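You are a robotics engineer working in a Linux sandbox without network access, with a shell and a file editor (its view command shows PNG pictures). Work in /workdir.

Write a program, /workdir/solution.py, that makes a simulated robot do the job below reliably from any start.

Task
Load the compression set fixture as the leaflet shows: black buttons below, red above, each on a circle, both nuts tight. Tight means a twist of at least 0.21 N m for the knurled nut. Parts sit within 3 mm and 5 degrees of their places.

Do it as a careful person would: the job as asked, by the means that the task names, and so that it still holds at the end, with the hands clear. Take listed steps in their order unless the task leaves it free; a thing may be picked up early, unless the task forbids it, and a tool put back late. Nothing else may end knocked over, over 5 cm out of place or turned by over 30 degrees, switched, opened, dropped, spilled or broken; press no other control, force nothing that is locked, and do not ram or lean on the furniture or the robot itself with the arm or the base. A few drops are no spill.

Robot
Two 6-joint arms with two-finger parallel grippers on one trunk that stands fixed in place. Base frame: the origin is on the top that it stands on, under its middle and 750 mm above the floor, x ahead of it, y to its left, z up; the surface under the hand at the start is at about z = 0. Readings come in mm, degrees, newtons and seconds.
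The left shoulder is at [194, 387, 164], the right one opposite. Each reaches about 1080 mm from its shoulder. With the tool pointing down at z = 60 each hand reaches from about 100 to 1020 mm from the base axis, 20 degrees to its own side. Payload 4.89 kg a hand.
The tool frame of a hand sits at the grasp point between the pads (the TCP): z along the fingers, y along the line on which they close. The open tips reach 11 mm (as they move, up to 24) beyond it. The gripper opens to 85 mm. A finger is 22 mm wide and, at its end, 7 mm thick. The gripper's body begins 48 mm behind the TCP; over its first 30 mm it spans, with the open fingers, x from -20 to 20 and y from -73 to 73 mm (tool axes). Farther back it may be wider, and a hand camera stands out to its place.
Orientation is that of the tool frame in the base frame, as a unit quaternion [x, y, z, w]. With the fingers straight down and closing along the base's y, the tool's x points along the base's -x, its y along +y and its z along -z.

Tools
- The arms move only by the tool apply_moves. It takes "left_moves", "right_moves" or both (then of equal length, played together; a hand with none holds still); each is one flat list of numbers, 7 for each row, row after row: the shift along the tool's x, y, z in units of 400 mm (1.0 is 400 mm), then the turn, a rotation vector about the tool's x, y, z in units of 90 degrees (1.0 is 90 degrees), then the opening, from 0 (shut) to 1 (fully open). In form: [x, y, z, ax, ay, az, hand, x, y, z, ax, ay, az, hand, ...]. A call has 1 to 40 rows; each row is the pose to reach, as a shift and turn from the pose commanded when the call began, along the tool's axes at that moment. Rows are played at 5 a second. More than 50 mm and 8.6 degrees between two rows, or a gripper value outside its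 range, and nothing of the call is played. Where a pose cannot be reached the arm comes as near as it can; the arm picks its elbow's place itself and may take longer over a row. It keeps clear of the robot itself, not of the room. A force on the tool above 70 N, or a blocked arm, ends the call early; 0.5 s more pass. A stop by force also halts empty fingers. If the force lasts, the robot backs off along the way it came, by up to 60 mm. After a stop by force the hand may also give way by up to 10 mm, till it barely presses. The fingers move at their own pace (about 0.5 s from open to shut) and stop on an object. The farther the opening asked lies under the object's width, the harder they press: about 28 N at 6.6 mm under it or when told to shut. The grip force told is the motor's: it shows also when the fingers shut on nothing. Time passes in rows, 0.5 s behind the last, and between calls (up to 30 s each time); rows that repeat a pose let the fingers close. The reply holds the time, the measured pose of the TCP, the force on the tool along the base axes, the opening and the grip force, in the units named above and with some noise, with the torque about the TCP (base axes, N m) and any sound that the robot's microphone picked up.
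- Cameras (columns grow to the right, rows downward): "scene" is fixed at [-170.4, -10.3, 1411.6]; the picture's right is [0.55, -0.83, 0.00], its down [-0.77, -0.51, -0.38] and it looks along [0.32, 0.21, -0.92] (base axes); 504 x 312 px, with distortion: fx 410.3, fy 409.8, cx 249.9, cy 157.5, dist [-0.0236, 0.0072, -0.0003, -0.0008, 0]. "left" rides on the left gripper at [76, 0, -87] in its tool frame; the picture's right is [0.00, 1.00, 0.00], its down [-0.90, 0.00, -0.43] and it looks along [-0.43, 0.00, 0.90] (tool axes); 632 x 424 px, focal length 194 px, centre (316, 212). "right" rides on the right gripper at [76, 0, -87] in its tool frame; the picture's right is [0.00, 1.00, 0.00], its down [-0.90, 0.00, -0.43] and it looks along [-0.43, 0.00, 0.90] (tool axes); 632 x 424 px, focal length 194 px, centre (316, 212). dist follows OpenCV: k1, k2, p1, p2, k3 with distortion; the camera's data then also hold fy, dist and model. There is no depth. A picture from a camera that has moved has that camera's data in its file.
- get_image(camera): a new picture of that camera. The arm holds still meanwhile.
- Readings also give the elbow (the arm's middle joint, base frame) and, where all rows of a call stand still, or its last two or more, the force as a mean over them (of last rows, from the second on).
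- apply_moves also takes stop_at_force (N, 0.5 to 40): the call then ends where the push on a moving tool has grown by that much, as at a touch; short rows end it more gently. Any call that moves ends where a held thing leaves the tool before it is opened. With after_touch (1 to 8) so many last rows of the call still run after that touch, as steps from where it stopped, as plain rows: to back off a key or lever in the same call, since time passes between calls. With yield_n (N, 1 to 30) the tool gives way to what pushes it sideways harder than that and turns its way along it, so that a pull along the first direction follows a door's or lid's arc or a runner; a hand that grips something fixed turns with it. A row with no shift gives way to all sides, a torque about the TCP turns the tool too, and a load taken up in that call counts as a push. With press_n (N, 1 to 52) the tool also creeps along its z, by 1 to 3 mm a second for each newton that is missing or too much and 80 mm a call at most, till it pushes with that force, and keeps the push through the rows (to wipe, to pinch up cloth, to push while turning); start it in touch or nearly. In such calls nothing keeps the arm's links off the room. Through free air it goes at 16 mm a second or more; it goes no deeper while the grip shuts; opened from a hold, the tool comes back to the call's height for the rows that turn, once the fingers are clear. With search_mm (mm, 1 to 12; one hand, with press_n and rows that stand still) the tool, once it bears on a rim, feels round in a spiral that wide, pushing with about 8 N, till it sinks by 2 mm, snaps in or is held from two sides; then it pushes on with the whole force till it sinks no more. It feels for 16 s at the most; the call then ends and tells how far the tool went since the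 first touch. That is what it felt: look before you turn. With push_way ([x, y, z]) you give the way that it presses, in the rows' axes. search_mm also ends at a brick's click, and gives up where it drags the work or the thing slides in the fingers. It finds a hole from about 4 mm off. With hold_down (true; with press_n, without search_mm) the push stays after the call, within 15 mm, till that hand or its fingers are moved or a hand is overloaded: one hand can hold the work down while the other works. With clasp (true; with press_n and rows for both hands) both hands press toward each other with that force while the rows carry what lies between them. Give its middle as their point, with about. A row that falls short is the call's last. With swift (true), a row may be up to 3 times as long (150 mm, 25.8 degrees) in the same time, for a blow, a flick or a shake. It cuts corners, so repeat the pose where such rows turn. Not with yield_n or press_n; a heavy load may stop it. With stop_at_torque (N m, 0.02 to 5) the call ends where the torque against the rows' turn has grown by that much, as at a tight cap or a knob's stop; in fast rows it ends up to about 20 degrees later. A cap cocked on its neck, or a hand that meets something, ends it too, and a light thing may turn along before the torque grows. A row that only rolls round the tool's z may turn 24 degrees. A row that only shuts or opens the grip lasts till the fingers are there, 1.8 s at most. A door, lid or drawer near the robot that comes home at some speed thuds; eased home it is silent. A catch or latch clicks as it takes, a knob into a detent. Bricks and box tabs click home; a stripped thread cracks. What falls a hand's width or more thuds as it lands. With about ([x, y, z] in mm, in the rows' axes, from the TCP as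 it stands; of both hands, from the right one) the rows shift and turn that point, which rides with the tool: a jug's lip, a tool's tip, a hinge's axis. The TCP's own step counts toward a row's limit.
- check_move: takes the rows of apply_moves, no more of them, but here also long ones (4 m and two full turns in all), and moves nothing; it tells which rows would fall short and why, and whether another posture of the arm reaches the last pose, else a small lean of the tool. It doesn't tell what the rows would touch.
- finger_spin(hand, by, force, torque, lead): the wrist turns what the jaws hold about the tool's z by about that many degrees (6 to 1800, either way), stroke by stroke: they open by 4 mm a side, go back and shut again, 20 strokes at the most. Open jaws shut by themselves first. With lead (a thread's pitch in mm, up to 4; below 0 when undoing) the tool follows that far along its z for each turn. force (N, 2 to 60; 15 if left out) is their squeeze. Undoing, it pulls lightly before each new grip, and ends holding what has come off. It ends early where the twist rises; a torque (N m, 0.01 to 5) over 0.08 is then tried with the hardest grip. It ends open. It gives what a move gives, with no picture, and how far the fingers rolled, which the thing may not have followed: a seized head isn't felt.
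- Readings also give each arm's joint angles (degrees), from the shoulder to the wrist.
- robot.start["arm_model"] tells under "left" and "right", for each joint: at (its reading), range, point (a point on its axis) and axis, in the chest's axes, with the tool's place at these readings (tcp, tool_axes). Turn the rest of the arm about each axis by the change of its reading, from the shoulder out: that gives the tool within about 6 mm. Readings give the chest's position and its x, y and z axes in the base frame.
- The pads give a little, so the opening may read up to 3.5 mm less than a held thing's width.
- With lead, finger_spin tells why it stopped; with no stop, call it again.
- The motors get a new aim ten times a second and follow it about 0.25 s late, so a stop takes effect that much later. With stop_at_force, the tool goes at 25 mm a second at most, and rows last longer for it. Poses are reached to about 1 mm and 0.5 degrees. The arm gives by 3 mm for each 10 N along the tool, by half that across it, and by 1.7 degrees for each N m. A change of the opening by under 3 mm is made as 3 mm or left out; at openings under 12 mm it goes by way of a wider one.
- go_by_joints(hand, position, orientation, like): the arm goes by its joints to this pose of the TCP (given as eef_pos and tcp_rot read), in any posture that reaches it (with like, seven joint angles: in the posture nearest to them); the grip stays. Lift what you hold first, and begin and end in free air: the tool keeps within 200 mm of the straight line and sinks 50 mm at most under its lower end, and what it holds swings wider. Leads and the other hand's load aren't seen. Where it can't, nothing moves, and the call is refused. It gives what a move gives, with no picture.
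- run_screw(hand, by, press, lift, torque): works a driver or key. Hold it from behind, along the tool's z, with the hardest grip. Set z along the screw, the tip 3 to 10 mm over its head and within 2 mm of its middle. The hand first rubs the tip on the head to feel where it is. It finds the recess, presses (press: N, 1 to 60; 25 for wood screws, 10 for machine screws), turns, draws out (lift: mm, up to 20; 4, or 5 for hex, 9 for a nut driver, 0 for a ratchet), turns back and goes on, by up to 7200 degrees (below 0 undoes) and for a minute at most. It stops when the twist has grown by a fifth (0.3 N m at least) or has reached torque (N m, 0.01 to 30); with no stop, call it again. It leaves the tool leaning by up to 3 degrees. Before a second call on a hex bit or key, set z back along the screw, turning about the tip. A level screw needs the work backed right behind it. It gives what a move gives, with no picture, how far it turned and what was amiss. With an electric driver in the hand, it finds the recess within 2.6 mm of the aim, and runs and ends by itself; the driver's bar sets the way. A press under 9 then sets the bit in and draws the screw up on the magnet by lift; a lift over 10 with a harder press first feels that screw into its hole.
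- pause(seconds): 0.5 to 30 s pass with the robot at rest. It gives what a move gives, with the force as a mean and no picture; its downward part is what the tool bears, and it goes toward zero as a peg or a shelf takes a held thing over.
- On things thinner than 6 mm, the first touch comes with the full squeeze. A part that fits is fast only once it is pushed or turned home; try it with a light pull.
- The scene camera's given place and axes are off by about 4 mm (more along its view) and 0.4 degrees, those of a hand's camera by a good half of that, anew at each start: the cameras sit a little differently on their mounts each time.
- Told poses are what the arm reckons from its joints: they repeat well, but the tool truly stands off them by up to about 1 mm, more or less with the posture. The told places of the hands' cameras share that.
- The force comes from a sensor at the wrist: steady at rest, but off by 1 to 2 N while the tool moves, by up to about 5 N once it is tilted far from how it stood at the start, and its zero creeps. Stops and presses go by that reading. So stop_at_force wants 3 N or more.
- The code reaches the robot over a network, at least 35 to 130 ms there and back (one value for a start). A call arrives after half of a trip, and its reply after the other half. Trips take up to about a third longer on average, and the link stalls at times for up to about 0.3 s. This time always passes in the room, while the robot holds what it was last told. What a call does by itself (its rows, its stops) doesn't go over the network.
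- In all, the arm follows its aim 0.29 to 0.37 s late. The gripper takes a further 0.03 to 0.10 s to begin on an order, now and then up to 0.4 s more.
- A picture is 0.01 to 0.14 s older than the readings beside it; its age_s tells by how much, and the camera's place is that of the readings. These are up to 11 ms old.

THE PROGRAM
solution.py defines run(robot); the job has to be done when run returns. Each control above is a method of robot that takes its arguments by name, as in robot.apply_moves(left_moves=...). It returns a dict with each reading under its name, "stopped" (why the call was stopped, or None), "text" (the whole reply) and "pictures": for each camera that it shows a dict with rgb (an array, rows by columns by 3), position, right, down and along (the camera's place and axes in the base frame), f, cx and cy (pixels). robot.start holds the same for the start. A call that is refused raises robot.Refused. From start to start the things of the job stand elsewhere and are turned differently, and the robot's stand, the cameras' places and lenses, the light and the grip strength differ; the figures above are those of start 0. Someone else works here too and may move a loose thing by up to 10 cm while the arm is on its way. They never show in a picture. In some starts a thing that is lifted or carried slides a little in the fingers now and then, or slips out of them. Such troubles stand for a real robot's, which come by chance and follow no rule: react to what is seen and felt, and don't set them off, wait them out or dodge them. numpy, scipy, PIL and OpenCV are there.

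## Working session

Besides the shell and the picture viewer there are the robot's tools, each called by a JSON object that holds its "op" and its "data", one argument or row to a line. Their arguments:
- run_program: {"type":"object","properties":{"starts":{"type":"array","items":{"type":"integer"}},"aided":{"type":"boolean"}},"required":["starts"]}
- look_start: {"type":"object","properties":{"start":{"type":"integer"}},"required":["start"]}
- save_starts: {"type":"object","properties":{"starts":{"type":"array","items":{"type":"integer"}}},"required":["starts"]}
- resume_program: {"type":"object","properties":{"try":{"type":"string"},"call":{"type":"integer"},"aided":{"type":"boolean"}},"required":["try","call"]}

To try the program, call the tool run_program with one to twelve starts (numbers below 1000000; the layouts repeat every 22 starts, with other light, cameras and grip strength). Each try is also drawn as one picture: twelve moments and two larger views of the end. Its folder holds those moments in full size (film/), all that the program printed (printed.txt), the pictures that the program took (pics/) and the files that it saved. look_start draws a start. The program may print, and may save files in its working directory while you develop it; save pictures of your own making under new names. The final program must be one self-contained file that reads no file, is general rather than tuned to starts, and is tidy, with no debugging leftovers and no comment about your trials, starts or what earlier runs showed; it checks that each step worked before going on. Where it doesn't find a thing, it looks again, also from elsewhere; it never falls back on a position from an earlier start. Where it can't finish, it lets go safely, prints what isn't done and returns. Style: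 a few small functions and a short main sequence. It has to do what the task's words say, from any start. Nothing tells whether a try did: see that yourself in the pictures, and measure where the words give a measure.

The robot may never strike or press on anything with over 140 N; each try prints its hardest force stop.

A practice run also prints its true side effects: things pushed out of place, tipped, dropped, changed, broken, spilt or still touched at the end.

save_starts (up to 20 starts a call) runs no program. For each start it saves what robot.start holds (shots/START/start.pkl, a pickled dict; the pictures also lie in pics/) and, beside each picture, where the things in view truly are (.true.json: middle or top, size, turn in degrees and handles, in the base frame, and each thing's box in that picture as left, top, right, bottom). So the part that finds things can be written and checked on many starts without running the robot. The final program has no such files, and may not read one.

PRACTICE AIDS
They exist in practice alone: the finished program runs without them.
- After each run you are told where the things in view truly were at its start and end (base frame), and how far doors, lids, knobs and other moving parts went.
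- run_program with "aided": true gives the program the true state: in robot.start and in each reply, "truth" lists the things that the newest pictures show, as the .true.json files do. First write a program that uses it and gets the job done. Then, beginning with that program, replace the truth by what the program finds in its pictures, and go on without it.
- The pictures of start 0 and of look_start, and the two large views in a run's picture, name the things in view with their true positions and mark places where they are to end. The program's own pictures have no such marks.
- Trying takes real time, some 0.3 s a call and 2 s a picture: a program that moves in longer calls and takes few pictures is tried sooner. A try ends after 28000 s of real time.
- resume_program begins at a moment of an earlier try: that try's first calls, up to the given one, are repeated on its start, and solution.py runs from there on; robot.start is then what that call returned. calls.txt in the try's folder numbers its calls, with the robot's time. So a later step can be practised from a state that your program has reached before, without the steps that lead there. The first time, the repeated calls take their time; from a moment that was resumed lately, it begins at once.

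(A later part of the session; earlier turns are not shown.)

```bash
cd /workdir && cat src/c_arm.py
```

```text
# ---------------------------------------------------------------- moving an arm

class Trouble(Exception):
    """A step that did not work."""


class Arm:
    """One arm with its latest readings, its camera and what it holds."""

    def __init__(self, robot, hand):
        self.robot, self.hand = robot, hand
        self.opening, self.mount, self.parked = FULLY_OPEN, np.zeros(6), False
        self.held = self.held_foot = self.held_axes = None
        self.read(robot.start)

    def read(self, reply):
        self.axes = Rotation.from_quat(reply[f"{self.hand}_tcp_rot"]).as_matrix()
        self.pose = pose_of(self.hand, reply[f"{self.hand}_eef_pos"], self.axes)
        self.gap, self.twist = reply[f"{self.hand}_opening"], reply[f"{self.hand}_ft_torque"][2]
        return reply

    def rows(self, path, openings=None):
        turns = Rotation.from_matrix(self.axes.T @ tool_axes(path)).as_rotvec(degrees=True)
        for before, this in zip(turns, turns[1:]):
            if np.linalg.norm(this - before) > 180:
                this -= 360 * this / np.linalg.norm(this)
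        shifts = (path[:, :3] - self.pose[:3]) @ self.axes
        rows = np.c_[shifts / 400, turns / 90, np.broadcast_to(openings or self.opening, len(path)) / FULLY_OPEN]
        return {f"{self.hand}_moves": rows.ravel().tolist()}

    def move(self, path, openings=None, **options):
        try:
            return self.read(self.robot.apply_moves(**self.rows(path, openings), **options))
        except self.robot.Refused as refusal:
            raise Trouble("the arm is not where it should be") from refusal

    def play(self, path, rest=2, **options):
        """Follows the path and rests at its end; tells whether it was stopped on the way."""
        path = np.vstack([path] + [path[-1]] * rest)
        for piece in np.array_split(path, -(-len(path) // 24)):
            stopped = self.move(piece, **options)["stopped"]
            if self.held and not -5 < self.gap - WIDTH[self.held.kind] < 2:
                kind, self.held = self.held.kind, None
                raise Trouble(f"a {kind} did not stay in the hand")
            if stopped:
                return True
        return False

    def go(self, goal, step=42.0, **options):
        return self.play(straight(self.pose, goal, step), **options)

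    def can_follow(self, path, onward=()):
        """Asks the robot whether it reaches every pose without meeting itself."""
        some = path[np.unique(np.linspace(0, len(path) - 1, 28).round().astype(int))]
        try:
            return "fall short" not in self.robot.check_move(**self.rows(np.vstack([some, *onward])))["text"]
        except self.robot.Refused:
            return False

    def look(self):
        picture = self.robot.get_image(camera=self.hand)["pictures"][self.hand]
        return View(picture, self.pose[:3], self.gap, self.mount)

    def set_jaws(self, opening):
        self.opening = opening
        self.play(self.pose[None], rest=3)

    def grip(self, part):
        """Shuts the jaws on the part and notes where in the hand it lies; the jaws centre it."""
        self.held = part
        self.set_jaws(WIDTH[part.kind] - SQUEEZE)
        self.held_foot = (part.foot - self.pose[:3]) @ self.axes * [1, 0, 1]
        self.held_axes = self.axes.T @ turn(part.yaw * UP)

    def foot_of_held(self):
        return self.pose[:3] + self.axes @ self.held_foot

    def release(self):
        self.held = None
        self.set_jaws(min(self.gap + JAW_PLAY, FULLY_OPEN))

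    def stroke(self, path):
        """Grips a nut, takes it along the path, lets go and comes back."""
        openings = [self.opening] + [WIDTH["nut"] - SQUEEZE] * len(path) + [self.opening] * (len(path) + 1)
        self.move(np.vstack([path[0], path, path[::-1], path[0]]), openings)
        if self.gap < WIDTH["nut"] + 2:
            raise Trouble("the hand was stopped while it turned a nut")

    def spheres(self):
        if self.held is None:
            return hand_spheres(self.opening)
        length, width = (size.get(self.held.kind, WIDTH[self.held.kind]) for size in (LENGTH, WIDTH))
        body = np.stack(np.meshgrid(np.linspace(4 - length / 2, length / 2 - 4, int(length // 12)),
                                    [4 - width / 2, 0, width / 2 - 4], [4]), -1).reshape(-1, 3)
        return np.vstack([hand_spheres(self.gap), np.insert(self.held_foot + body @ self.held_axes.T, 3, 4, 1)])
```

```bash
cd /workdir && sed -n 300,356p src/d_job.py; cat src/z_dev.py
```

```text
    return SLIDE + (10 if seat.kind in BUTTONS else HEIGHT["stud"] - seat.foot[2])


def reaches(place, seat, arm, lean):
    return approach(place, arm, [pose for _, pose in seat_stances(place, arm, seat, lean)], rise_over(seat))[0] is not None


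def grips(place, step):
    """Ways to take a part for the step; those that do not lead straight to the seat cost more."""
    for arm, lean in product(place.arms, LEANS):
        onward = seat_stances(place, arm, place.seat(step), lean)
        for part, along in product(place.loose(step[0]), (0, -PLATEN_END, PLATEN_END) if step[0] == "platen" else [0]):
            off_centre, direct = along * direction(part.yaw), bool(onward) and not along
            extra = onward[0][0] if direct else 50 + abs(along) / 2
            on_fixture = distance_to(place.deck(), part.foot) < 1
            if ways := stances(place, arm, part.moved(off_centre), lean):
                yield ways[0][0] + extra - 80 * on_fixture, [pose for _, pose in ways[:8]], arm, part, off_centre, direct


def choose_grip(place, step):
    """Brings a hand before the part that is best to take for the step."""
    reaches_seat = cache(partial(reaches, place, place.seat(step)))
    for _, poses, arm, part, off_centre, direct in sorted(grips(place, step), key=lambda grip: grip[0]):
        arm.opening, lean = WIDTH[part.kind] + JAW_PLAY, lean_of(poses[0])
        if (not direct or reaches_seat(arm, lean)) and (pose := hover(place, arm, poses)) is not None:
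            place.tries[arm, lean] += 1
            return arm, pose, part, off_centre, direct
    raise Trouble(f"no {step[0]} was found within reach")


def look_closely(place, arm, part):
    """The part as the hand's camera now shows it."""
    place.parts.remove(part)
    for view in views_of(place, arm, part.foot):
        for seen in notice(place, view):
            if seen.kind == part.kind and flat(seen.foot - part.foot) < 8:
                return seen
        if not place.lacks(part.kind):
            break
    raise Trouble(f"a {part.kind} is not where it was")


def reach_down(arm, pose):
    arm.go(backed_off(pose, 26))
    if arm.go(pose, step=5, stop_at_force=8):
        raise Trouble("something is in the fingers' way")


def draw_out(place, arm):
    """Slides the platen that is held by one end a little away from the robot; its rest may come along."""
    platen = arm.held
    shift = 28 * max(direction(platen.yaw + np.array([90, -90])), key=lambda across: across @ from_nearer_foot(platen))
    arm.go(shifted(arm.pose, shift), step=5, stop_at_force=20)
    arm.release()
    place.parts.append(platen.moved(shift))
    place.furniture += [thing.moved(shift) for thing in place.furniture if thing.kind == "rest"]



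# ================= development harness (not part of the final program) =================
import pickle as _pk, time as _tm, traceback as _tb, functools as _ft
np.set_printoptions(suppress=True, precision=2, linewidth=220)
TRACED = 'survey calibrate adjust_camera fetch deliver thread_on start_nut stroke_angle inspect hover park set_aside look_closely search regroup see_fixture see_held_platen lower draw_out reaches feel feel_platen turn_nut run_down nip_up stand_back check_buttons creep'.split()
_L = []; _P = []; _depth = [0]
def _say(*a):
    _L.append('  ' * _depth[0] + ' '.join(str(x) for x in a))
def _fmt(x):
    if isinstance(x, Thing): return f"{x.kind}{x.foot.round(2)}y{x.yaw:.1f}"
    if isinstance(x, Arm): return x.hand
    if isinstance(x, (Workplace, View)): return ''
    if isinstance(x, np.ndarray): return str(x.round(2)) if x.size <= 9 else f'arr{x.shape}'
    if isinstance(x, (list, tuple)): return '(' + ','.join(_fmt(y) for y in x) + ')' if len(x) < 5 else f'list{len(x)}'
    if isinstance(x, float): return f'{x:.2f}'
    return str(x)
_stack = []
def _snap(place):
    T = getattr(place.arms[0].robot, 'truth', None) or []; b = [x for x in T if x['name'] == 'fixture base']
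    if not b: return
    c = np.array(b[0]['centre']); R = turn(b[0]['yaw'] * UP).T; o = []
    for x in T:
        q = R @ (np.array(x['centre']) - c); k = x['name'].split()[-1][0]
        if k in 'bn' and x is not b[0] and abs(q[0]) < 100 and abs(q[1]) < 40: o.append((k, x['centre'][2] > 33, round(q[0]), f"{q[0]:.0f},{q[1]:.0f}" if k == 'b' else f"n{x['centre'][2]:.0f}@{x['yaw']:.0f}"))
    _say(f"SNAP t{place.arms[0].robot.t:.0f}", c[:2], ' '.join(x[3] for x in sorted(o)))
def _trace(name):
    if name not in globals(): return
    f = globals()[name]
    @_ft.wraps(f)
    def g(*a, **k):
        n = len(_L); _say('>', name, *[_fmt(x) for x in a]); _depth[0] += 1; _stack.append((name, [_pk.loads(_pk.dumps(x.__dict__)) if isinstance(x, Thing) else x if isinstance(x,(tuple,str,np.ndarray)) else None for x in a]))
        try: r = f(*a, **k)
        except Trouble as e:
            if not getattr(e,'told',0): _say('!! TROUBLE', e); e.told = 1
            raise
        finally: _depth[0] -= 1; _stack.pop()
        if name == 'see_fixture' and r: r0 = r; r = a[0].base
        if name == 'see_held_platen' and a[0].held.kind == 'platen': _say('held', a[0].held_foot, Rotation.from_matrix(a[0].axes @ a[0].held_axes).as_euler('ZYX', degrees=True))
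        if len(_L) == n + 1:
            if name == 'park' and r: _L.pop()
            else: _L[-1] += ' -> ' + _fmt(r)
        else: _say('<', name, _fmt(r))
        if name in ('run_down', 'nip_up', 'stand_back'): _snap(a[0])
        return bool(r) if name == 'see_fixture' else r
    globals()[name] = g
for _n in TRACED: _trace(_n)
class _Spy:
    def __init__(s, r): s.truth = None; s.r = r; s.start = r.start; s.Refused = r.Refused; s.n = 0; s.t = r.start['time']; s.place = None; s.last = dict(r.start)
    def __getattr__(s, name):
        def call(**k):
            s.n += 1
            try: o = getattr(s.r, name)(**k)
            except s.Refused as e:
                _say(f'#{s.n}', name, 'REFUSED', e); raise
            if name == 'finger_spin' and not hasattr(_Spy, 'k'): _Spy.k = 1; _say([(a, b) for a, b in o.items() if not a.startswith(('left', 'right', 'text', 'pictures', 'truth','chest'))])
            if o.get('truth'): s.truth = o['truth']
            h = k.get('hand') or k.get('camera') or ('left' if 'left_moves' in k else 'right')
            opt = {a: b for a, b in k.items() if not a.endswith('_moves')}
            if name == 'get_image':
                arm = [a for a in s.place.arms if a.hand == h][0]; p = dict(o['pictures'][h]); p['rgb'] = cv2.imencode('.png', p['rgb'])[1]
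                _P.append(dict(n=s.n, hand=h, pic=p, truth=o.get('truth'), pose=arm.pose, gap=arm.gap, mount=arm.mount, stack=list(_stack), loaded=len(s.place.loaded),
                               held=arm.held and (arm.held.kind, arm.held_foot, arm.held_axes), base=s.place.base and dict(s.place.base.__dict__)))
                _say(f'#{s.n} pic', len(_P) - 1, *([(t['centre'], t['yaw']) for t in o.get('truth') or [] if 'nut' in t['name'] or 'base' in t['name']] if len(s.place.loaded) > 12 else []))
            elif name == 'check_move':
                if 'short' in o['text']: _say(f'#{s.n} check', o['text'][:20], o['text'][o['text'].find('(row'):][:90])
            else:
                s.t = o['time']; e = Rotation.from_matrix(Rotation.from_quat(o[h + '_tcp_rot']).as_matrix() @ DOWN).as_euler('ZYX', degrees=True)
                _say(f'#{s.n} t{s.t:.0f}', name if name != 'apply_moves' else f"{h[0]}{len(k[h + '_moves']) // 7}", opt or '', o[h + '_eef_pos'], e.round(1), 'F', o[h + '_contact_force'], 'T', o[h + '_ft_torque'], 'w', o[h + '_opening'], o[h + '_grip_force'], repr(o['stopped']) if 'stop_at_torque' in k else '',
                     *[l.replace('; the commanded pose is now the measured one','').replace('the force on the tool changed by as much as was asked','force') for l in o['text'].split('\n') if not l.startswith(('time', 'left_', 'right_', 'chest', 'left j', 'right j')) and l.strip()])
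            return o
        return call
_run = run; _init = Workplace.__init__
def run(robot):
    spy = _Spy(robot); t0 = _tm.time()
    def init(self, r): _init(self, r); spy.place = self
    Workplace.__init__ = init
    try: _run(spy)
    except Exception: _say(_tb.format_exc()); print(_tb.format_exc()[-600:])
    finally:
        print(f'loaded {len(spy.place.loaded)} sim {spy.t:.0f}s calls {spy.n} pics {len(_P)} real {_tm.time() - t0:.0f}s')
        open('log.txt', 'w').write('\n'.join(_L) + '\n'); _pk.dump(_P, open('pics.pkl', 'wb'))
```

```bash
cd /workdir && cat src/a_vision.py
```

```text
"""Loads the compression set fixture: rings, black buttons, platen, rings, red buttons, platen, nuts.

Lengths are in mm and angles in degrees, in the base frame unless a comment says otherwise.
"""
from collections import Counter
from contextlib import suppress
from dataclasses import dataclass
from functools import cache, partial
from itertools import chain, combinations, islice, product

import cv2
import numpy as np
from scipy import ndimage
from scipy.spatial.transform import Rotation

# ---------------------------------------------------------------- the kit

# Tubes and shells belong to the neighbouring kit; they are known so as not to pass for rings and nuts.
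WIDTH = {"ring": 24.0, "black": 29.0, "red": 29.0, "nut": 32.0, "platen": 50.0, "base": 80.0,
         "stud": 10.0, "rest": 96.0, "tube": 19.0, "shell": 36.0}
HEIGHT = {"ring": 9.4, "black": 12.5, "red": 12.5, "nut": 18.0, "platen": 8.0, "base": 17.0,
          "stud": 68.0, "rest": 14.0, "tube": 24.0, "shell": 24.0}
LENGTH = {"platen": 188.0, "base": 200.0, "rest": 112.0}
BUTTONS = ("black", "red")
KNURL = (6.0, 17.0)  # from where to where a nut has its full width
CIRCLES, CIRCLE_RADIUS = (-40.0, 0.0, 40.0), 16.15
STUDS, PITCH = (-76.0, 76.0), 1.5
LEAFLET_WIDTH, LEAFLET_DEPTH, LEAFLET_HEIGHT, LEAFLET_SLOPE = 420.0, 193.0, 265.0, 63.0
UP = np.array([0.0, 0.0, 1.0])


@dataclass(eq=False)
class Thing:
    """A part, given by the middle of its underside; a leaflet, by the middle of its front edge."""
    kind: str
    foot: np.ndarray
    yaw: float = 0.0
    score: float = 1.0

    @property
    def top(self):
        return self.foot + HEIGHT[self.kind] * UP

    def moved(self, shift):
        return Thing(self.kind, self.foot + shift, self.yaw)


def direction(yaw):
    a = np.radians(yaw)
    return np.stack([np.cos(a), np.sin(a), 0 * a], -1)


def bearing(v):
    return np.degrees(np.arctan2(v[..., 1], v[..., 0]))


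def wrap(angle, period=360):
    return (angle + period / 2) % period - period / 2


def flat(v):
    return np.hypot(v[..., 0], v[..., 1])


def turn(rotvec):
    return Rotation.from_rotvec(rotvec, degrees=True).as_matrix()


# ---------------------------------------------------------------- pictures

class View:
    """A hand camera's picture; mount is the camera's correction (shift, turn) in its own axes.

    The camera's place is reckoned from the TCP, so that what it sees shares the arm's own error.
    """
    FINGER_ROW, FROM_TCP = 228, np.array([0.0, -31.2, -111.2])

    def __init__(self, picture, tcp, opening, mount):
        self.picture, self.tcp, self.opening = picture, tcp, opening
        self.remount(mount)
        r, g, b = np.moveaxis(picture["rgb"].astype(np.float32) + 12, -1, 0)
        table = [np.median(c[:self.FINGER_ROW]) for c in (r, g, r / g, g / b)]
        self.grey = (r + g + b) / (3 * table[1])
        self.yellow = np.log(g / b / table[3])
        redness = np.log(r / g / table[2])
        dark = np.clip(1.6 * (0.85 - r / table[0]), 0, 1) * np.clip(2 - 5 * np.maximum(redness, self.yellow), 0, 1)
        brass = np.clip(2.2 * self.yellow, 0, 1) * np.clip(2.5 - 6 * redness, 0, 1)
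        self.likeness = {"black": dark, "nut": dark, "shell": dark, "ring": brass, "tube": brass,
                         "red": np.clip(1.4 * redness, 0, 1)}

    def remount(self, mount):
        axes = np.column_stack([self.picture[k] for k in ("right", "down", "along")])
        self.eye = self.tcp + axes @ (self.FROM_TCP + mount[:3])
        self.axes = axes @ turn(mount[3:])

    def pixels(self, points):
        q = (points - self.eye) @ self.axes
        centre = np.array([self.picture["cx"], self.picture["cy"]]) - 0.5
        return q[..., :2] / np.maximum(q[..., 2:], 1) * self.picture["f"] + centre

    def sample(self, image, points):
        uv = self.pixels(points)
        return ndimage.map_coordinates(image, [uv[..., 1], uv[..., 0]], order=1, mode="nearest")

    def shows(self, points):
        """Whether points lie in the part of the picture that the fingers leave free."""
        u, v = np.moveaxis(self.pixels(points), -1, 0)
        side = abs(u - self.picture["cx"])
        free = self.FINGER_ROW + 0.55 * np.maximum(side - 100, 0) + 90 * (side < 0.75 * self.opening - 8)
        return (side < self.picture["cx"] - 2) & (v > 1) & (v < free)

    def grid(self, z, step):
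        """A level grid of points under the camera."""
        half = 1.3 * max(self.eye[2] - z, 150)
        span = np.arange(-half, half, step)
        x, y = np.meshgrid(self.eye[0] + span, self.eye[1] + span, indexing="ij")
        return np.stack([x, y, np.full_like(x, z)], -1)

    def pixel_size(self, point):
        return np.linalg.norm(point - self.eye) / self.picture["f"]


def peaks(score, size, least):
    found = np.argwhere((score == ndimage.maximum_filter(score, size)) & (score > least))
    return sorted(map(tuple, found), key=lambda at: -score[at])


def trace(view, image, points, normals, reach, line=False, axis=UP):
    """Looks along the normals for a falling edge or a dark line.

    Gives each offset, its contrast, and how the offset changes with a shift of its point.
    """
    steps = np.linspace(-reach, reach, 41)
    pitch, pixel = steps[1] - steps[0], view.pixel_size(points.mean(0))
    profile = view.sample(image, points[:, None] + steps[:, None] * normals[:, None])
    sigma = 0.7 * pixel / pitch
    response = ndimage.gaussian_filter1d(profile - profile.mean(1, keepdims=True), sigma,
                                         order=2 if line else 1, mode="nearest")
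    response *= sigma ** 2 / profile.mean(1, keepdims=True) if line else -sigma
    best = response[:, 1:-1].argmax(1) + 1
    low, mid, high = (response[np.arange(len(best)), best + k] for k in (-1, 0, 1))
    offset = steps[best] + pitch * np.clip(0.5 * (high - low) / np.maximum(2 * mid - low - high, 1e-9), -1, 1)
    slope = np.cross(np.cross(axis, normals), points - view.eye)
    return offset, mid, slope / np.sum(slope * normals, 1, keepdims=True)


def robust_solve(rows, values, spread, noise, prior=0.0):
    """Least squares that ignores outliers; the unknowns are expected within spread of prior."""
    x = np.zeros(rows.shape[1])
    stiffness = (noise / np.asarray(spread, float)) ** 2
    for scale in (8, 4, 2, 1, 1, 1):
        weighted = rows.T / (1 + ((rows @ x - values) / (scale * noise)) ** 2) ** 2
        x = np.linalg.solve(weighted @ rows + np.diag(stiffness), weighted @ values + stiffness * prior)
    return x, np.abs(rows @ x - values)


def merge(things, distance):
    """Joins sightings of the same thing: the best one gives the place, and their scores add up."""
    joined = []
    for thing in sorted(things, key=lambda t: -t.score):
        twin = next((t for t in joined if t.kind == thing.kind and flat(t.foot - thing.foot) < distance), None)
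        if twin:
            twin.score += thing.score
        else:
            joined.append(thing)
    return [t for t in joined if not any(o.score > t.score and flat(o.foot - t.foot) < distance for o in joined)]


# ---------------------------------------------------------------- round parts

def fit_round(view, kind, foot):
    """Fits the outline of an upright part near foot; gives None unless it looks like its kind."""
    normals = direction(np.arange(0, 360, 7.5))
    pixel = view.pixel_size(foot)
    radius = WIDTH[kind] / 2 - 0.4 * pixel  # the bright table bleeds over an edge
    low, high = KNURL if kind == "nut" else (0, HEIGHT[kind])
    for reach in (8, 4, 1.5 + 1.5 * pixel):
        points = foot + radius * normals
        points[:, 2] += np.where(np.sum((points - view.eye) * normals, 1) > 0, high, low)
        offset, contrast, _ = trace(view, view.likeness[kind], points, normals, reach)
        seen = (contrast > 0.025) & view.shows(points)
        x, miss = robust_solve(np.c_[normals[:, :2], np.ones(len(normals))][seen], offset[seen], [9, 9, 0.3], 0.5)
        foot = foot + [x[0], x[1], 0]
    support = np.sum(miss < 0.4 + 0.4 * pixel) / len(normals)
    thing = Thing(kind, foot, score=(support - 0.5) / pixel / (1 + x[2] ** 2))
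    thing.score *= face_match(view, thing)
    return thing if support > 0.68 and abs(x[2]) < 0.6 + 0.25 * pixel and thing.score > 0 else None


def face_match(view, thing):
    """From 0 to 1: all parts have a broad face, and buttons carry white lettering unless turned over."""
    def face(image, radii):
        return view.sample(image, thing.top + np.array(radii)[:, None, None] * direction(np.arange(0, 360, 15)))

    rim = np.array([0.7, 0.8]) * WIDTH[thing.kind] / 2
    lettering = np.percentile(face(view.grey, [2, 4, 6, 8]), 85) - np.median(face(view.grey, rim))
    filled = np.percentile(face(view.likeness[thing.kind], rim), 30)
    if thing.kind == "black":
        return (filled > 0.3) * (1 if lettering > 0.3 else 0.4)
    if thing.kind == "nut":
        return filled > 0.3 and lettering < 0.3
    return filled > 0.15


def find_rounds(view, z=0.0):
    """All buttons, rings and nuts that the picture shows standing at height z."""
    step, found = 2.0, []
    grid = view.grid(z + 7, step)
    shown = view.shows(grid)
    for kind, image in view.likeness.items():
        plan, sigma = view.sample(image, grid), WIDTH[kind] / 3.5 / step
        blob = ndimage.gaussian_filter(plan, sigma) - ndimage.gaussian_filter(plan, 1.6 * sigma)
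        for at in peaks(blob * shown, 7, 0.03 if kind == "ring" else 0.08)[:30]:
            found.append(fit_round(view, kind, grid[at] - 7 * UP))
    return merge([t for t in found if t], 12)


def creep(view, button):
    """How far a button between two plates stands from its place, by the dark arc of its near side."""
    normals = direction(bearing(view.eye - button.foot) + np.arange(-85, 86, 5))
    darkness, shift = -np.log(view.picture["rgb"][..., 1] + 12.0), np.zeros(3)
    for reach in (6, 4, 3):
        points = button.foot + shift + WIDTH[button.kind] / 2 * normals
        offset, _, _ = trace(view, darkness, points, normals, reach)
        shift[:2] += robust_solve(normals[:, :2], offset, [9, 9], 0.5)[0]
    return shift


# ---------------------------------------------------------------- base and platens

def trace_circles(view, middle, axes, reach):
    """Measures the three printed circles against a plate's pose: points, offsets, slopes."""
    normals = np.tile(direction(np.arange(0, 360, 6)), (3, 1)) @ axes.T
    points = middle + np.repeat(CIRCLES, 60)[:, None] * axes[:, 0] + CIRCLE_RADIUS * normals
    offset, contrast, slope = trace(view, view.grey, points, normals, reach, line=True, axis=axes[:, 2])
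    seen = contrast > 0.008
    return points[seen], offset[seen], slope[seen]


def rigid_rows(points, slope, pivot):
    return np.c_[slope, np.radians(np.cross(points - pivot, slope))]


def fit_circles(view, middle, axes, lift=0.01, lean=0.001, reaches=(3.5, 2.5, 2.5)):
    """Refines a plate's pose; lift and lean are how freely it may rise and tilt. Also gives the share seen."""
    for reach in reaches:
        points, offset, slope = trace_circles(view, middle, axes, reach)
        x, miss = robust_solve(rigid_rows(points, slope, middle), offset, [5, 5, lift, lean, lean, 5], 0.3)
        middle, axes = middle + x[:3], turn(x[3:]) @ axes
    return middle, axes, np.sum(miss < 0.45 * view.pixel_size(middle)) / 180


def side_contrast(view, middle, axes, kind):
    """How clearly a plate's two long edges show where they would be for that kind."""
    along = middle + np.linspace(-90, 90, 37)[:, None] * axes[:, 0]
    total = 0
    for side in (-axes[:, 1], axes[:, 1]):
        inner, outer = (along + (WIDTH[kind] / 2 + d) * side for d in (-2, 2))
        total += np.median(sum(abs(view.sample(i, inner) - view.sample(i, outer)) for i in (view.grey, view.yellow)))
    return total


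def find_plates(view, z=20.0):
    """The bare base and platens with their tops near height z, by their rows of three circles."""
    grid = view.grid(z, 1.0)
    plan = np.log(view.sample(view.grey, grid))
    lines = np.clip(cv2.morphologyEx(cv2.GaussianBlur(plan, (0, 0), 0.7), cv2.MORPH_BLACKHAT, np.ones((6, 6))), 0, 0.1)
    gap = np.abs(np.hypot(*np.mgrid[-22:23, -22:23]) - CIRCLE_RADIUS)
    on, off = gap < 1.2, (gap > 3) & (gap < 5.5)
    score = cv2.filter2D(lines, -1, on / on.sum() - off / off.sum()) * view.shows(grid)
    centres = np.array([grid[at] for at in peaks(score, 21, 0.02)[:30]]).reshape(-1, 3)
    found = []
    for i, j in np.argwhere(np.triu(np.abs(flat(centres[:, None] - centres) - 2 * CIRCLES[2]) < 5)):
        middle, axes = (centres[i] + centres[j]) / 2, turn(bearing(centres[j] - centres[i]) * UP)
        middle, axes, support = fit_circles(view, middle, axes, lift=5, lean=2)
        if support > 0.7:
            kind = max(("base", "platen"), key=lambda k: side_contrast(view, middle, axes, k))
            found.append(Thing(kind, middle - HEIGHT[kind] * UP, bearing(axes[:, 0]), support / view.pixel_size(middle)))
    return merge(found, 25)


def adjust_camera(views, plate):
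    """Solves for the camera's mount and a plate's place together, from pictures at several yaws."""
    mount, middle, yaw = np.zeros(6), plate.top, plate.yaw
    for reach in (7, 5, 3, 2.5, 2.5):
        rows, offsets = [], []
        for view in views:
            view.remount(mount)
            points, offset, slope = trace_circles(view, middle, turn(yaw * UP), reach)
            camera = -rigid_rows(points, slope, view.eye) @ np.kron(np.eye(2), view.axes)
            rows.append(np.c_[camera, rigid_rows(points, slope, middle)[:, [0, 1, 5]]])
            offsets.append(offset)
        x, miss = robust_solve(np.vstack(rows), np.hstack(offsets), [0.7] * 3 + [0.1] * 3 + [9] * 3, 0.3,
                               np.r_[-mount, 0, 0, 0])
        mount, middle, yaw = mount + x[:6], middle + [x[6], x[7], 0], yaw + x[8]
    found = Thing(plate.kind, middle - HEIGHT[plate.kind] * UP, yaw)
    return (mount, found) if np.sum(miss < 0.45) > 90 * len(views) else None


# ---------------------------------------------------------------- the table

TABLE_STEP = 3.0
TABLE = np.stack(np.meshgrid(np.arange(0, 660, TABLE_STEP), np.arange(-600, 900, TABLE_STEP), [0.0],
                             indexing="ij"), -1)[:, :, 0]


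def find_leaflets(views):
    """The standing leaflets, by the long straight edge where the yellowish table meets white card."""
    votes, count = 0, 0
    for view in views:
        near, far = TABLE - [7, 0, 0], TABLE + [4, 0, 0]
        paler = view.sample(view.yellow, near) - view.sample(view.yellow, far)
        plain = (view.sample(view.grey, far) > 0.5) & (view.sample(view.yellow, near) < 0.2)
        shown = view.shows(far) & view.shows(near)
        votes, count = votes + shown * (np.clip(paler / 0.06, -1, 1) * plain - 0.4), count + shown
    edge = (votes / np.maximum(count, 1)).astype(np.float32)
    yaws = np.arange(-20, 20.1, 1.0)
    offsets = np.moveaxis(np.mgrid[-30:31, -75:76, 0:1], 0, -1)[:, :, 0] * TABLE_STEP
    scores = []
    for yaw in yaws:
        line = np.exp(-(offsets @ direction(yaw) / 4) ** 2) * (abs(offsets @ direction(yaw + 90)) < LEAFLET_WIDTH / 2)
        scores.append(cv2.filter2D(edge, -1, line / line.sum(), borderType=cv2.BORDER_CONSTANT))
    best, which = np.max(scores, 0), np.argmax(scores, 0)
    found = merge([Thing("leaflet", TABLE[at], yaws[which[at]], best[at]) for at in peaks(best, 31, 0.17)], 300)
    return [align_sides(views, leaflet) for leaflet in found]


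def align_sides(views, leaflet):
    """Shifts a leaflet along its front edge to where its two sloping sides show."""
    across, slope = direction(leaflet.yaw + 90), np.radians(LEAFLET_SLOPE)
    rising = np.cos(slope) * direction(leaflet.yaw) + np.sin(slope) * UP
    shifts, total = np.arange(-60, 60.0), 0
    for side in (-across, across):
        edge = leaflet.foot + LEAFLET_WIDTH / 2 * side + np.arange(5, 280, 8)[:, None] * rising
        edges = edge + shifts[:, None, None] * across
        for view in views:
            step = abs(view.sample(view.grey, edges + 2 * side) - view.sample(view.grey, edges - 2 * side))
            tint = view.sample(view.yellow, edges + 3 * side) - view.sample(view.yellow, edges - 3 * side)
            total += np.sum((np.minimum(step, 0.08) + np.clip(tint, -0.1, 0.1)) * view.shows(edge), 1)
    return Thing("leaflet", leaflet.foot + shifts[np.argmax(total)] * across, leaflet.yaw, leaflet.score)


def find_clutter(views, parts):
    """For each cell of the table, the distance to the nearest thing on it that is not one of parts."""
    least = np.full(TABLE.shape[:2], 2.0)
    for view in views:
        odd = view.sample(np.max(list(view.likeness.values()), 0), TABLE + 6 * UP)
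        least = np.where(view.shows(TABLE + 6 * UP) & (flat(TABLE - view.eye) < view.eye[2]), np.minimum(least, odd), least)
    taken = (least > 0.5) & (least < 2)
    for part in parts:
        taken &= flat(TABLE - part.foot) > WIDTH[part.kind] / 2 + 9
    return ndimage.distance_transform_edt(~ndimage.binary_opening(taken, np.ones((2, 2)))) * TABLE_STEP
```

```bash
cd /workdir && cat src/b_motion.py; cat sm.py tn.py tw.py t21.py
```

```text
# ---------------------------------------------------------------- the arms' geometry

# A pose is the TCP's x, y, z and the tool's yaw, pitch and roll away from pointing straight down.
DOWN = np.diag([-1.0, 1.0, -1.0])
ARM_FOOT = {"left": np.array([60.0, 420.0, 0.0]), "right": np.array([60.0, -420.0, 0.0])}
INWARD = {"left": -1, "right": 1}
SHOULDER, UPPER_ARM, FOREARM, ARM_OFFSET, WRIST_LINK, WRIST_TO_TCP = 164, 425, 392, 134, 100, 242
LEAST_WRIST_RADIUS, LEAST_SPAN, LONGEST_SPAN = 211, 160, 811
FULLY_OPEN, JAW_PLAY, SQUEEZE, PAD_HALF_WIDTH, FINGER_THICKNESS = 85.0, 11.0, 8.0, 11.0, 7.0


def tool_axes(poses):
    return Rotation.from_euler("ZYX", poses[..., 3:], degrees=True).as_matrix() @ DOWN


def shifted(pose, shift):
    return np.r_[pose[:3] + shift, pose[3:]]


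def backed_off(pose, distance):
    return shifted(pose, -distance * tool_axes(pose)[:, 2])


def fingertip(opening):
    """How far the fingers reach beyond the TCP; they swing on links 57 mm long."""
    return np.sqrt(57.15 ** 2 - (opening / 2 - 5.9) ** 2) - 32.95


def tip_corner(pose):
    """The lowest corner of the shut fingertips."""
    axes = tool_axes(pose)
    return pose[:3] + axes @ np.r_[-np.sign(axes[2, :2]) * [PAD_HALF_WIDTH, FINGER_THICKNESS], fingertip(0)]


def on_tips(point, pose):
    """The pose, turned nearly as the given one, at which the shut fingers stand on the point by one corner."""
    pose = np.r_[point, pose[3:] + [0, 2, 2]]
    middle = point + fingertip(0) * tool_axes(pose)[:, 2]
    return shifted(pose, point - np.r_[middle[:2], tip_corner(pose)[2]])


def posture(hand, poses):
    """For rows of poses: spheres along the arm, its heading, its wrist's roll and its slack in reach."""
    axes = tool_axes(poses)
    wrist = poses[:, :3] - WRIST_TO_TCP * axes[:, :, 2]
    out = wrist - ARM_FOOT[hand]
    heading = bearing(out) - INWARD[hand] * np.degrees(np.arcsin(np.minimum(ARM_OFFSET / flat(out), 1)))
    ahead, left = direction(heading), direction(heading + 90)
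    link = np.cross(axes[:, :, 2], left)
    link /= np.linalg.norm(link, axis=1, keepdims=True)
    roll = np.degrees(np.arctan2(np.sum(link * axes[:, :, 1], 1), -np.sum(link * axes[:, :, 0], 1)))
    aside, root = INWARD[hand] * ARM_OFFSET * left, ARM_FOOT[hand] + SHOULDER * UP
    knuckle = wrist - WRIST_LINK * link - aside
    span = np.linalg.norm(knuckle - root, axis=1)
    rise = np.arctan2(knuckle[:, 2] - SHOULDER, np.sum((knuckle - root) * ahead, 1)) + np.arccos(
        np.clip((UPPER_ARM ** 2 + span ** 2 - FOREARM ** 2) / (2 * UPPER_ARM * span), -1, 1))
    elbow = root + UPPER_ARM * (np.cos(rise)[:, None] * ahead + np.sin(rise)[:, None] * UP)
    links = [(root + aside, elbow + aside, 62, 7), (root + aside, root + aside, 88, 1),
             (elbow, knuckle, 50, 8), (knuckle + aside, wrist, 55, 3)]
    spheres = np.concatenate([np.insert(np.linspace(a, b, n, axis=1), 3, r, 2) for a, b, r, n in links], 1)
    return spheres, heading, -roll, np.min([flat(out) - LEAST_WRIST_RADIUS, span - LEAST_SPAN, LONGEST_SPAN - span], 0)


def unwound(hand, pose):
    """The same pose with the yaw that the wrist's limited roll gives it."""
    _, heading, roll, _ = posture(hand, pose[None])
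    return np.r_[pose[:3], heading + roll + wrap(pose[3] - heading - roll), pose[4:]]


def pose_of(hand, position, axes):
    return unwound(hand, np.r_[position, Rotation.from_matrix(axes @ DOWN).as_euler("ZYX", degrees=True)])


def hand_spheres(opening):
    """The gripper and its camera as rows of x, y, z and radius, in the tool frame."""
    tip, half = fingertip(opening), opening / 2
    finger = [(x, half + 4, tip - z, 4) for x in (-7, 0, 7) for z in (4, 12, 20, 28)]
    finger += [(0, half + 14, tip - 42, 15), (0, half / 2 + 30, -48, 18), (0, half / 5 + 45, -66, 21), (0, 15, -70, 22)]
    body = [(0, 0, -100, 42), (0, 0, -140, 45), (0, 0, -190, 45), (45, 0, -120, 28), (80, 0, -95, 32)]
    return np.vstack([finger, np.array(finger) * [1, -1, 1, 1], body])


def carried(poses, spheres):
    """Spheres of the tool frame at each of the poses."""
    centres = poses[:, None, :3] + spheres[:, :3] @ np.swapaxes(tool_axes(poses), 1, 2)
    return np.concatenate([centres, np.broadcast_to(spheres[:, 3:], centres.shape[:2] + (1,))], 2)


def straight(start, goal, step=42.0):
    change = goal - start
    count = np.ceil(max(np.linalg.norm(change[:3]) / step, np.linalg.norm(change[3:]) / 7, 1))
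    return np.linspace(start, goal, int(count) + 1)[1:]


def screwing(pose, axis, angle, step=8.4):
    """A path from the pose on that turns clockwise about an upright axis and follows a nut down its stud."""
    return np.array([np.r_[axis + turn(-by * UP) @ (pose[:3] - axis) - PITCH * by / 360 * UP, pose[3] - by, pose[4:]]
                     for by in np.linspace(0, angle, int(np.ceil(abs(angle) / step)) + 1)])


def with_margin(stops):
    """The same poses a few mm aside, on each side in turn."""
    return [np.array([shifted(stop, 5 * direction(side)) for stop in stops]) for side in range(0, 360, 90)]


def arc(hand, start, goal):
    """A path that bends round the arm's own foot."""
    def polar(pose):
        return np.r_[bearing(pose[:3] - ARM_FOOT[hand]), flat(pose[:3] - ARM_FOOT[hand]), pose[2:]]

    a, b = polar(start), polar(goal)
    length = np.linalg.norm((b - a)[:3] * [np.radians(max(a[1], b[1])), 1, 1])
    steps = np.linspace(a, b, int(np.ceil(max(length / 42, np.linalg.norm((b - a)[3:]) / 7, 1))) + 1)[1:]
    return np.c_[(ARM_FOOT[hand] + steps[:, 1:2] * direction(steps[:, 0]))[:, :2], steps[:, 2:]]


# ---------------------------------------------------------------- obstacles

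def outside(*gaps):
    """Distance to a body, from the gaps to its faces."""
    return np.linalg.norm(np.maximum(gaps, 0), axis=0) + np.minimum(np.max(gaps, 0), 0)


def distance_to(thing, points):
    along, across, up = np.moveaxis((points - thing.foot) @ turn(thing.yaw * UP), -1, 0)
    if thing.kind == "leaflet":
        sin, cos = np.sin(np.radians(LEAFLET_SLOPE)), np.cos(np.radians(LEAFLET_SLOPE))
        slope = np.max([up * cos - along * sin, along - LEAFLET_DEPTH, up - LEAFLET_HEIGHT], 0)
        return outside(slope, abs(across) - LEAFLET_WIDTH / 2) - 8
    if thing.kind in LENGTH:
        return outside(abs(along) - LENGTH[thing.kind] / 2, abs(across) - WIDTH[thing.kind] / 2, up - HEIGHT[thing.kind])
    return outside(np.hypot(along, across) - WIDTH[thing.kind] / 2, up - HEIGHT[thing.kind])


def from_nearer_foot(thing):
    return min((thing.foot - foot for foot in ARM_FOOT.values()), key=flat)


def distance_to_trunk(points):
    """Distance to the arms' feet and the camera pole; close by, the robot's own check has the last word."""
    x, y, z = np.moveaxis(points, -1, 0)
    feet = np.hypot(x - 60, abs(y) - 420)
    return np.min([outside(feet - 87, z - 100), outside(feet - 72, z - 235),
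                   outside(x - 66, -60 - x, abs(y) - 26, z - 78), np.hypot(x + 0.2 * z + 5, y) - 25], 0)
import sys,re,glob
# one line per event of note
for d in sorted(glob.glob(f'runs/{sys.argv[1]}*'),key=lambda d:(d[:8],int(d.split('start')[1]))):
    L=open(d+'/log.txt').read().split('\n'); cur=''; ev=[]; pk=[]; sp=[]; n=0
    for i,l in enumerate(L):
        s=l.strip()
        if s.startswith('> fetch'): cur=s[9:].replace('.00','')
        if s.startswith('> work_nut'): cur='spin'
        if s.startswith('!! TROUBLE'): ev.append(f'   {cur} L{i+1} {s[11:]}')
        elif any(k in s for k in('> search','REFUSED','passed its limit','blocked','sound','Traceback','left the tool','fell short','Error')): ev.append(f'   {cur} L{i+1} {s[:24]}..{s[-80:] if len(s)>60 else s[24:]}')
        if s.startswith(('> thread_on','> start_nut')): n=0; kind=s.split()[3][0]
        if "'stop_at_force': 6" in s: n+=1
        if s.startswith(('< thread_on','< start_nut')) and n: pk.append(f'{kind}{n}')
        if s.startswith('< nip_up'): sp.append(s.split()[2])
        if 'torque grew' in s: sp.append('Q')
    print('==',d[5:],f"L{int(d.split('start')[1])%22}",'pushes',*pk,'| spins',*sp,'| checks failed',sum(' check ' in l for l in L), '| lost fixture',sum('see_fixture' in l and 'False' in l for l in L))
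    for e in ev[:25]: print(e)
import sys,glob,re
# tn.py RUN... : tightening phase: felt heights, twists, snapshots
for d in sorted(sum([glob.glob(f'runs/{a}*') for a in sys.argv[1:]],[])):
    print('==',d); on=False; nip=False; F=0
    for l in open(d+'/log.txt').read().split('\n'):
        s=l.strip(); on=on or s.startswith('> run_down')
        if not on: continue
        if s.startswith('> run_down'): print('RD',end=' ')
        if s.startswith('> nip_up'): print('NIP',end=' '); nip=0; F=0
        m=re.match(r'> stroke_angle (\w).*\[(.*?)\]( -> (\d+))?$',s)
        if m: v=m[2].split(); print(f"{m[1]} y{float(v[3]):.0f} p{float(v[4]):.0f} s{m[4]}",end=' '); nip=nip if nip is False else 1
        if s.startswith('< feel '): print(s[7:],end=' ')
        if s.startswith('> turn_nut'): print('('+s.split()[-2].split('.')[0]+')',end=' ')
        if s.startswith('!!'): print(s,end=' ')
        m=re.search(r'F \[(\S+), (\S+), \S+\] T \[\S+ \S+ (\S+)\] w (\S+)',s)
        if nip and m and (float(m[4])<34 or 'stop_at_force' in s): print(round(float(m[3])*100),end=' '); F=max(F,abs(complex(float(m[1]),float(m[2]))))
        if s.startswith('< nip_up'): print(s[9:],f'F{F:.0f}',end=' '); nip=False
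        if s.startswith('SNAP'): print('|',s[5:])
        elif s.startswith(('< nip_up','< run_down')) and 'SNAP' not in open(d+'/log.txt').read(): print()
import sys,glob,re
# tw.py RUN : twists (x100, less the rest value) / gap per nip step
for d in sorted(sum([glob.glob(f'runs/{a}*') for a in sys.argv[1:]],[])):
    print('==',d); on=False
    for l in open(d+'/log.txt').read().split('\n'):
        s=l.strip()
        if s.startswith('> nip_up'): on=True; rest=None; o=[]; g=[];F=[]
        if not on: continue
        m=re.search(r' ([lr])\d+ .*\] \[(.*?)\] F \[(\S+), (\S+), (\S+)\] T \[\S+ \S+ (\S+)\] w (\S+) (\S+)',s)
        if m and 'stop_at_force' in s: rest=float(m[6]); head=m[1]+' '+' '.join(m[2].split())
        elif m and rest is not None and float(m[7])<34: o.append(round((float(m[6])-rest)*100)); g.append(float(m[7])); grip=m[8]; F.append(abs(complex(float(m[3]),float(m[4]))))
        if s.startswith('< nip_up'): print(head,'grip',grip,'w',min(g),max(g),f'F{max(F):.0f}',*o,s[9:],end=' ')
        if s.startswith('SNAP'): print(*s.split()[-2:]); on=False
    print()
# side views of a run: creep vs truth
from rp import *; import core; from core import *
np.set_printoptions(suppress=True,precision=1,linewidth=200)
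ims=[]
for run in sys.argv[1:]:
  for i,p in enumerate(pics(run)):
    if abs(p['pose'][4]+48)>2: continue
    v=view(p); T=p['truth']; B=Thing(**p['base']); R=turn(B.yaw*UP); o=[];e=[]
    b=[t for t in T or [] if t['name']=='fixture base']
    for k,at,z in STACK:
        if k in BUTTONS:
            t=Thing(k,B.foot+at*direction(B.yaw)+z*UP); c=(creep(v,t)@R)[:2]; o.append(c)
            bs=[x for x in T or [] if 'button' in x['name'] and np.linalg.norm(np.array(x['centre'])-t.foot-6*UP)<12]
            e.append(c-((np.array(bs[0]['centre'])-t.foot)@R)[:2] if bs else [np.nan]*2)
    o=np.array(o);e=np.array(e)
    print(run,i,p['hand'],round(wrap(p['pose'][3]-B.yaw)),'along',o[:,0],'across',o[:,1],'| err',e[:,0],e[:,1])
    uv=v.pixels(B.foot+35*UP).round().astype(int); ims.append(p['pic']['rgb'][uv[1]-35:uv[1]+35,uv[0]-100:uv[0]+100][::-1,::-1,::-1].copy())
mont(ims,'v/a.png',2,3)
```

{"op": "run_program", "data": {
  "starts": [89,44,46,48],
  "aided": true
}}

```text
start 89: the program ran to its end; ended at 1561 s after 1059 calls; force stops 0; side effects: none; picture: runs/035_start89/film.png
truly, at the start (base frame, mm): fixture base middle [211.0, 367.0, 34.0], turned -71.0 degrees; set button middle [556.0, 132.0, 6.0], turned -134.0 degrees; set button middle [335.0, 73.0, 6.0], turned 136.0 degrees; spacer ring middle [456.0, 346.0, 5.0], turned -46.0 degrees; spacer ring middle [450.0, 415.0, 5.0], turned 100.0 degrees; platen middle [214.0, 606.0, 18.0], turned -86.0 degrees; set button middle [331.0, 374.0, 6.0], turned 153.0 degrees; set button middle [401.0, 116.0, 6.0], turned 115.0 degrees; spacer ring middle [223.0, 219.0, 5.0], turned 27.0 degrees; spacer ring middle [384.0, 177.0, 5.0], turned -74.0 degrees; platen middle [310.0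, 613.0, 18.0], turned -86.0 degrees; knurled nut middle [399.0, 403.0, 9.0], turned -88.0 degrees; knurled nut middle [434.0, 515.0, 9.0], turned -151.0 degrees; leaflet middle [606.0, 403.0, 133.0], turned -89.0 degrees; rubber charge middle [380.0, -52.0, 6.0], turned -94.0 degrees; inner tube middle [310.0, -29.0, 12.0], turned -90.0 degrees
truly, at the end (base frame, mm): fixture base middle [213.0, 368.0, 34.0], turned -72.0 degrees; set button middle [213.0, 369.0, 23.0], turned -112.0 degrees; set button middle [201.0, 406.0, 23.0], turned -55.0 degrees; set button middle [226.0, 328.0, 23.0], turned -157.0 degrees; spacer ring middle [238.0, 296.0, 22.0], turned -140.0 degrees; spacer ring middle [189.0, 440.0, 42.0], turned 178.0 degrees; platen middle [213.0, 368.0, 54.0], turned 108.0 degrees; set button middle [200.0, 405.0, 43.0], turned -158.0 degrees; set button middle [214.0, 367.0, 43.0], turned -149.0 degrees; set button middle [226.0, 330.0, 44.0], turned -167.0 degrees; spacer ring middle [237.0, 295.0, 43.0], turned -80.0 degrees; platen middle [213.0, 368.0, 33.0], turned 108.0 degrees; knurled nut middle [237.0, 295.0, 67.0], turned 165.0 degrees; knurled nut middle [189.0, 440.0, 66.0], turned 128.0 degrees; guide pin middle [415.0, -226.0, 50.0], turned -90.0 degrees; leaflet middle [599.0, -360.0, 133.0], turned -90.0 degrees
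Not finished, with 14 of 14 parts on the fixture: the buttons are not all seen on their circles.
loaded 14 sim 1561s calls 1059 pics 122 real 2729s

start 44: the program ran to its end; ended at 1131 s after 611 calls; force stops 0; side effects: none; picture: runs/035_start44/film.png
truly, at the start (base frame, mm): fixture base middle [290.0, 245.0, 34.0], turned -90.0 degrees; set button middle [137.0, 277.0, 6.0], turned 77.0 degrees; set button middle [466.0, -18.0, 6.0], turned -141.0 degrees; set button middle [158.0, -69.0, 6.0], turned 26.0 degrees; spacer ring middle [408.0, -5.0, 5.0], turned -12.0 degrees; spacer ring middle [523.0, -46.0, 5.0], turned -114.0 degrees; platen middle [303.0, 462.0, 18.0], turned -73.0 degrees; set button middle [384.0, 296.0, 6.0], turned 155.0 degrees; set button middle [129.0, 147.0, 6.0], turned 118.0 degrees; set button middle [319.0, 43.0, 6.0], turned 23.0 degrees; spacer ring middle [189.0, 167.0, 5.0], turned 136.0 degrees; spacer ring middle [373.0, 41.0, 5.0], turned -45.0 degrees; platen middle [395.0, 490.0, 18.0], turned -73.0 degrees; knurled nut middle [194.0, 304.0, 9.0], turned -124.0 degrees; knurled nut middle [402.0, 239.0, 9.0], turned 7.0 degrees; inner tube middle [310.0, -129.0, 12.0], turned -90.0 degrees
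truly, at the end (base frame, mm): fixture base middle [289.0, 245.0, 34.0], turned -90.0 degrees; platen middle [289.0, 245.0, 33.0], turned 90.0 degrees; platen middle [289.0, 245.0, 54.0], turned 90.0 degrees; knurled nut middle [289.0, 321.0, 66.0], turned 160.0 degrees; knurled nut middle [289.0, 169.0, 67.0], turned -35.0 degrees; guide pin middle [415.0, -326.0, 50.0], turned -90.0 degrees; core pin middle [415.0, -378.0, 26.0], turned -90.0 degrees; leaflet middle [599.0, -460.0, 133.0], turned -90.0 degrees; rubber charge middle [380.0, -240.0, 6.0], turned -85.0 degrees; core pin middle [415.0, -430.0, 26.0], turned -90.0 degrees; inner tube middle [310.0, -265.0, 12.0], turned -90.0 degrees; pin block middle [415.0, -430.0, 10.0], turned -90.0 degrees; inner tube middle [310.0, -197.0, 12.0], turned -90.0 degrees; rubber charge middle [380.0, -152.0, 6.0], turned -94.0 degrees; core pin middle [415.0, -482.0, 26.0], turned -90.0 degrees; guide pin middle [415.0, -534.0, 50.0], turned -90.0 degrees
loaded 14 sim 1131s calls 611 pics 81 real 1923s

start 46: the program ran to its end; ended at 1109 s after 623 calls; force stops 0; side effects: none; picture: runs/035_start46/film.png
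truly, at the start (base frame, mm): fixture base middle [290.0, 245.0, 34.0], turned -90.0 degrees; set button middle [341.0, -44.0, 6.0], turned 47.0 degrees; set button middle [521.0, 16.0, 6.0], turned 5.0 degrees; set button middle [461.0, -47.0, 6.0], turned 64.0 degrees; spacer ring middle [195.0, 133.0, 5.0], turned 127.0 degrees; spacer ring middle [422.0, 239.0, 5.0], turned 60.0 degrees; platen middle [331.0, 509.0, 18.0], turned -104.0 degrees; set button middle [263.0, 80.0, 6.0], turned 136.0 degrees; set button middle [151.0, 71.0, 6.0], turned 89.0 degrees; set button middle [178.0, 254.0, 6.0], turned -21.0 degrees; spacer ring middle [364.0, 333.0, 5.0], turned 127.0 degrees; spacer ring middle [445.0, 170.0, 5.0], turned -179.0 degrees; platen middle [424.0, 487.0, 18.0], turned -104.0 degrees; knurled nut middle [198.0, 394.0, 9.0], turned -61.0 degrees; knurled nut middle [418.0, 67.0, 9.0], turned 160.0 degrees; rubber charge middle [380.0, -152.0, 6.0], turned -94.0 degrees
truly, at the end (base frame, mm): fixture base middle [290.0, 245.0, 34.0], turned -90.0 degrees; platen middle [289.0, 245.0, 54.0], turned 90.0 degrees; platen middle [290.0, 245.0, 33.0], turned 90.0 degrees; knurled nut middle [290.0, 321.0, 66.0], turned 150.0 degrees; knurled nut middle [289.0, 169.0, 67.0], turned 104.0 degrees; guide pin middle [415.0, -326.0, 50.0], turned -90.0 degrees; core pin middle [415.0, -378.0, 26.0], turned -90.0 degrees; leaflet middle [599.0, -460.0, 133.0], turned -90.0 degrees; rubber charge middle [380.0, -240.0, 6.0], turned -85.0 degrees; core pin middle [415.0, -430.0, 26.0], turned -90.0 degrees; inner tube middle [310.0, -265.0, 12.0], turned -90.0 degrees; pin block middle [415.0, -430.0, 10.0], turned -90.0 degrees; inner tube middle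 [310.0, -197.0, 12.0], turned -90.0 degrees; rubber charge middle [380.0, -152.0, 6.0], turned -94.0 degrees; core pin middle [415.0, -482.0, 26.0], turned -90.0 degrees; guide pin middle [415.0, -534.0, 50.0], turned -90.0 degrees
loaded 14 sim 1109s calls 623 pics 89 real 1819s

start 48: the program ran to its end; ended at 1226 s after 621 calls; force stops 0; side effects: none; picture: runs/035_start48/film.png
truly, at the start (base frame, mm): fixture base middle [290.0, 345.0, 34.0], turned -90.0 degrees; set button middle [162.0, 359.0, 6.0], turned -145.0 degrees; set button middle [110.0, 179.0, 6.0], turned 32.0 degrees; set button middle [295.0, 123.0, 6.0], turned -175.0 degrees; spacer ring middle [362.0, 538.0, 5.0], turned -94.0 degrees; spacer ring middle [352.0, 76.0, 5.0], turned 144.0 degrees; platen middle [189.0, 631.0, 18.0], turned -95.0 degrees; set button middle [384.0, 155.0, 6.0], turned -104.0 degrees; set button middle [284.0, 492.0, 6.0], turned 88.0 degrees; set button middle [140.0, 11.0, 6.0], turned -112.0 degrees; spacer ring middle [400.0, 298.0, 5.0], turned 107.0 degrees; spacer ring middle [286.0, 183.0, 5.0], turned 51.0 degrees; platen middle [285.0, 623.0, 18.0], turned -95.0 degrees; knurled nut middle [375.0, 209.0, 9.0], turned -153.0 degrees; knurled nut middle [494.0, 67.0, 9.0], turned 166.0 degrees; plate rest middle [237.0, 627.0, 7.0], turned -95.0 degrees
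truly, at the end (base frame, mm): fixture base middle [289.0, 345.0, 34.0], turned -90.0 degrees; set button middle [289.0, 386.0, 23.0], turned 154.0 degrees; set button middle [289.0, 345.0, 23.0], turned 46.0 degrees; set button middle [288.0, 304.0, 23.0], turned 139.0 degrees; spacer ring middle [288.0, 269.0, 22.0], turned 117.0 degrees; platen middle [288.0, 346.0, 53.0], turned 90.0 degrees; set button middle [288.0, 305.0, 43.0], turned -134.0 degrees; set button middle [289.0, 385.0, 43.0], turned -17.0 degrees; set button middle [287.0, 345.0, 43.0], turned 127.0 degrees; spacer ring middle [288.0, 269.0, 42.0], turned 46.0 degrees; spacer ring middle [289.0, 421.0, 42.0], turned -172.0 degrees; platen middle [288.0, 345.0, 33.0], turned -90.0 degrees; knurled nut middle [289.0, 421.0, 66.0], turned 82.0 degrees; knurled nut middle [288.0, 269.0, 66.0], turned 54.0 degrees; guide pin middle [415.0, -226.0, 50.0], turned -90.0 degrees; leaflet middle [599.0, -360.0, 133.0], turned -90.0 degrees
loaded 14 sim 1226s calls 621 pics 86 real 2022s
```

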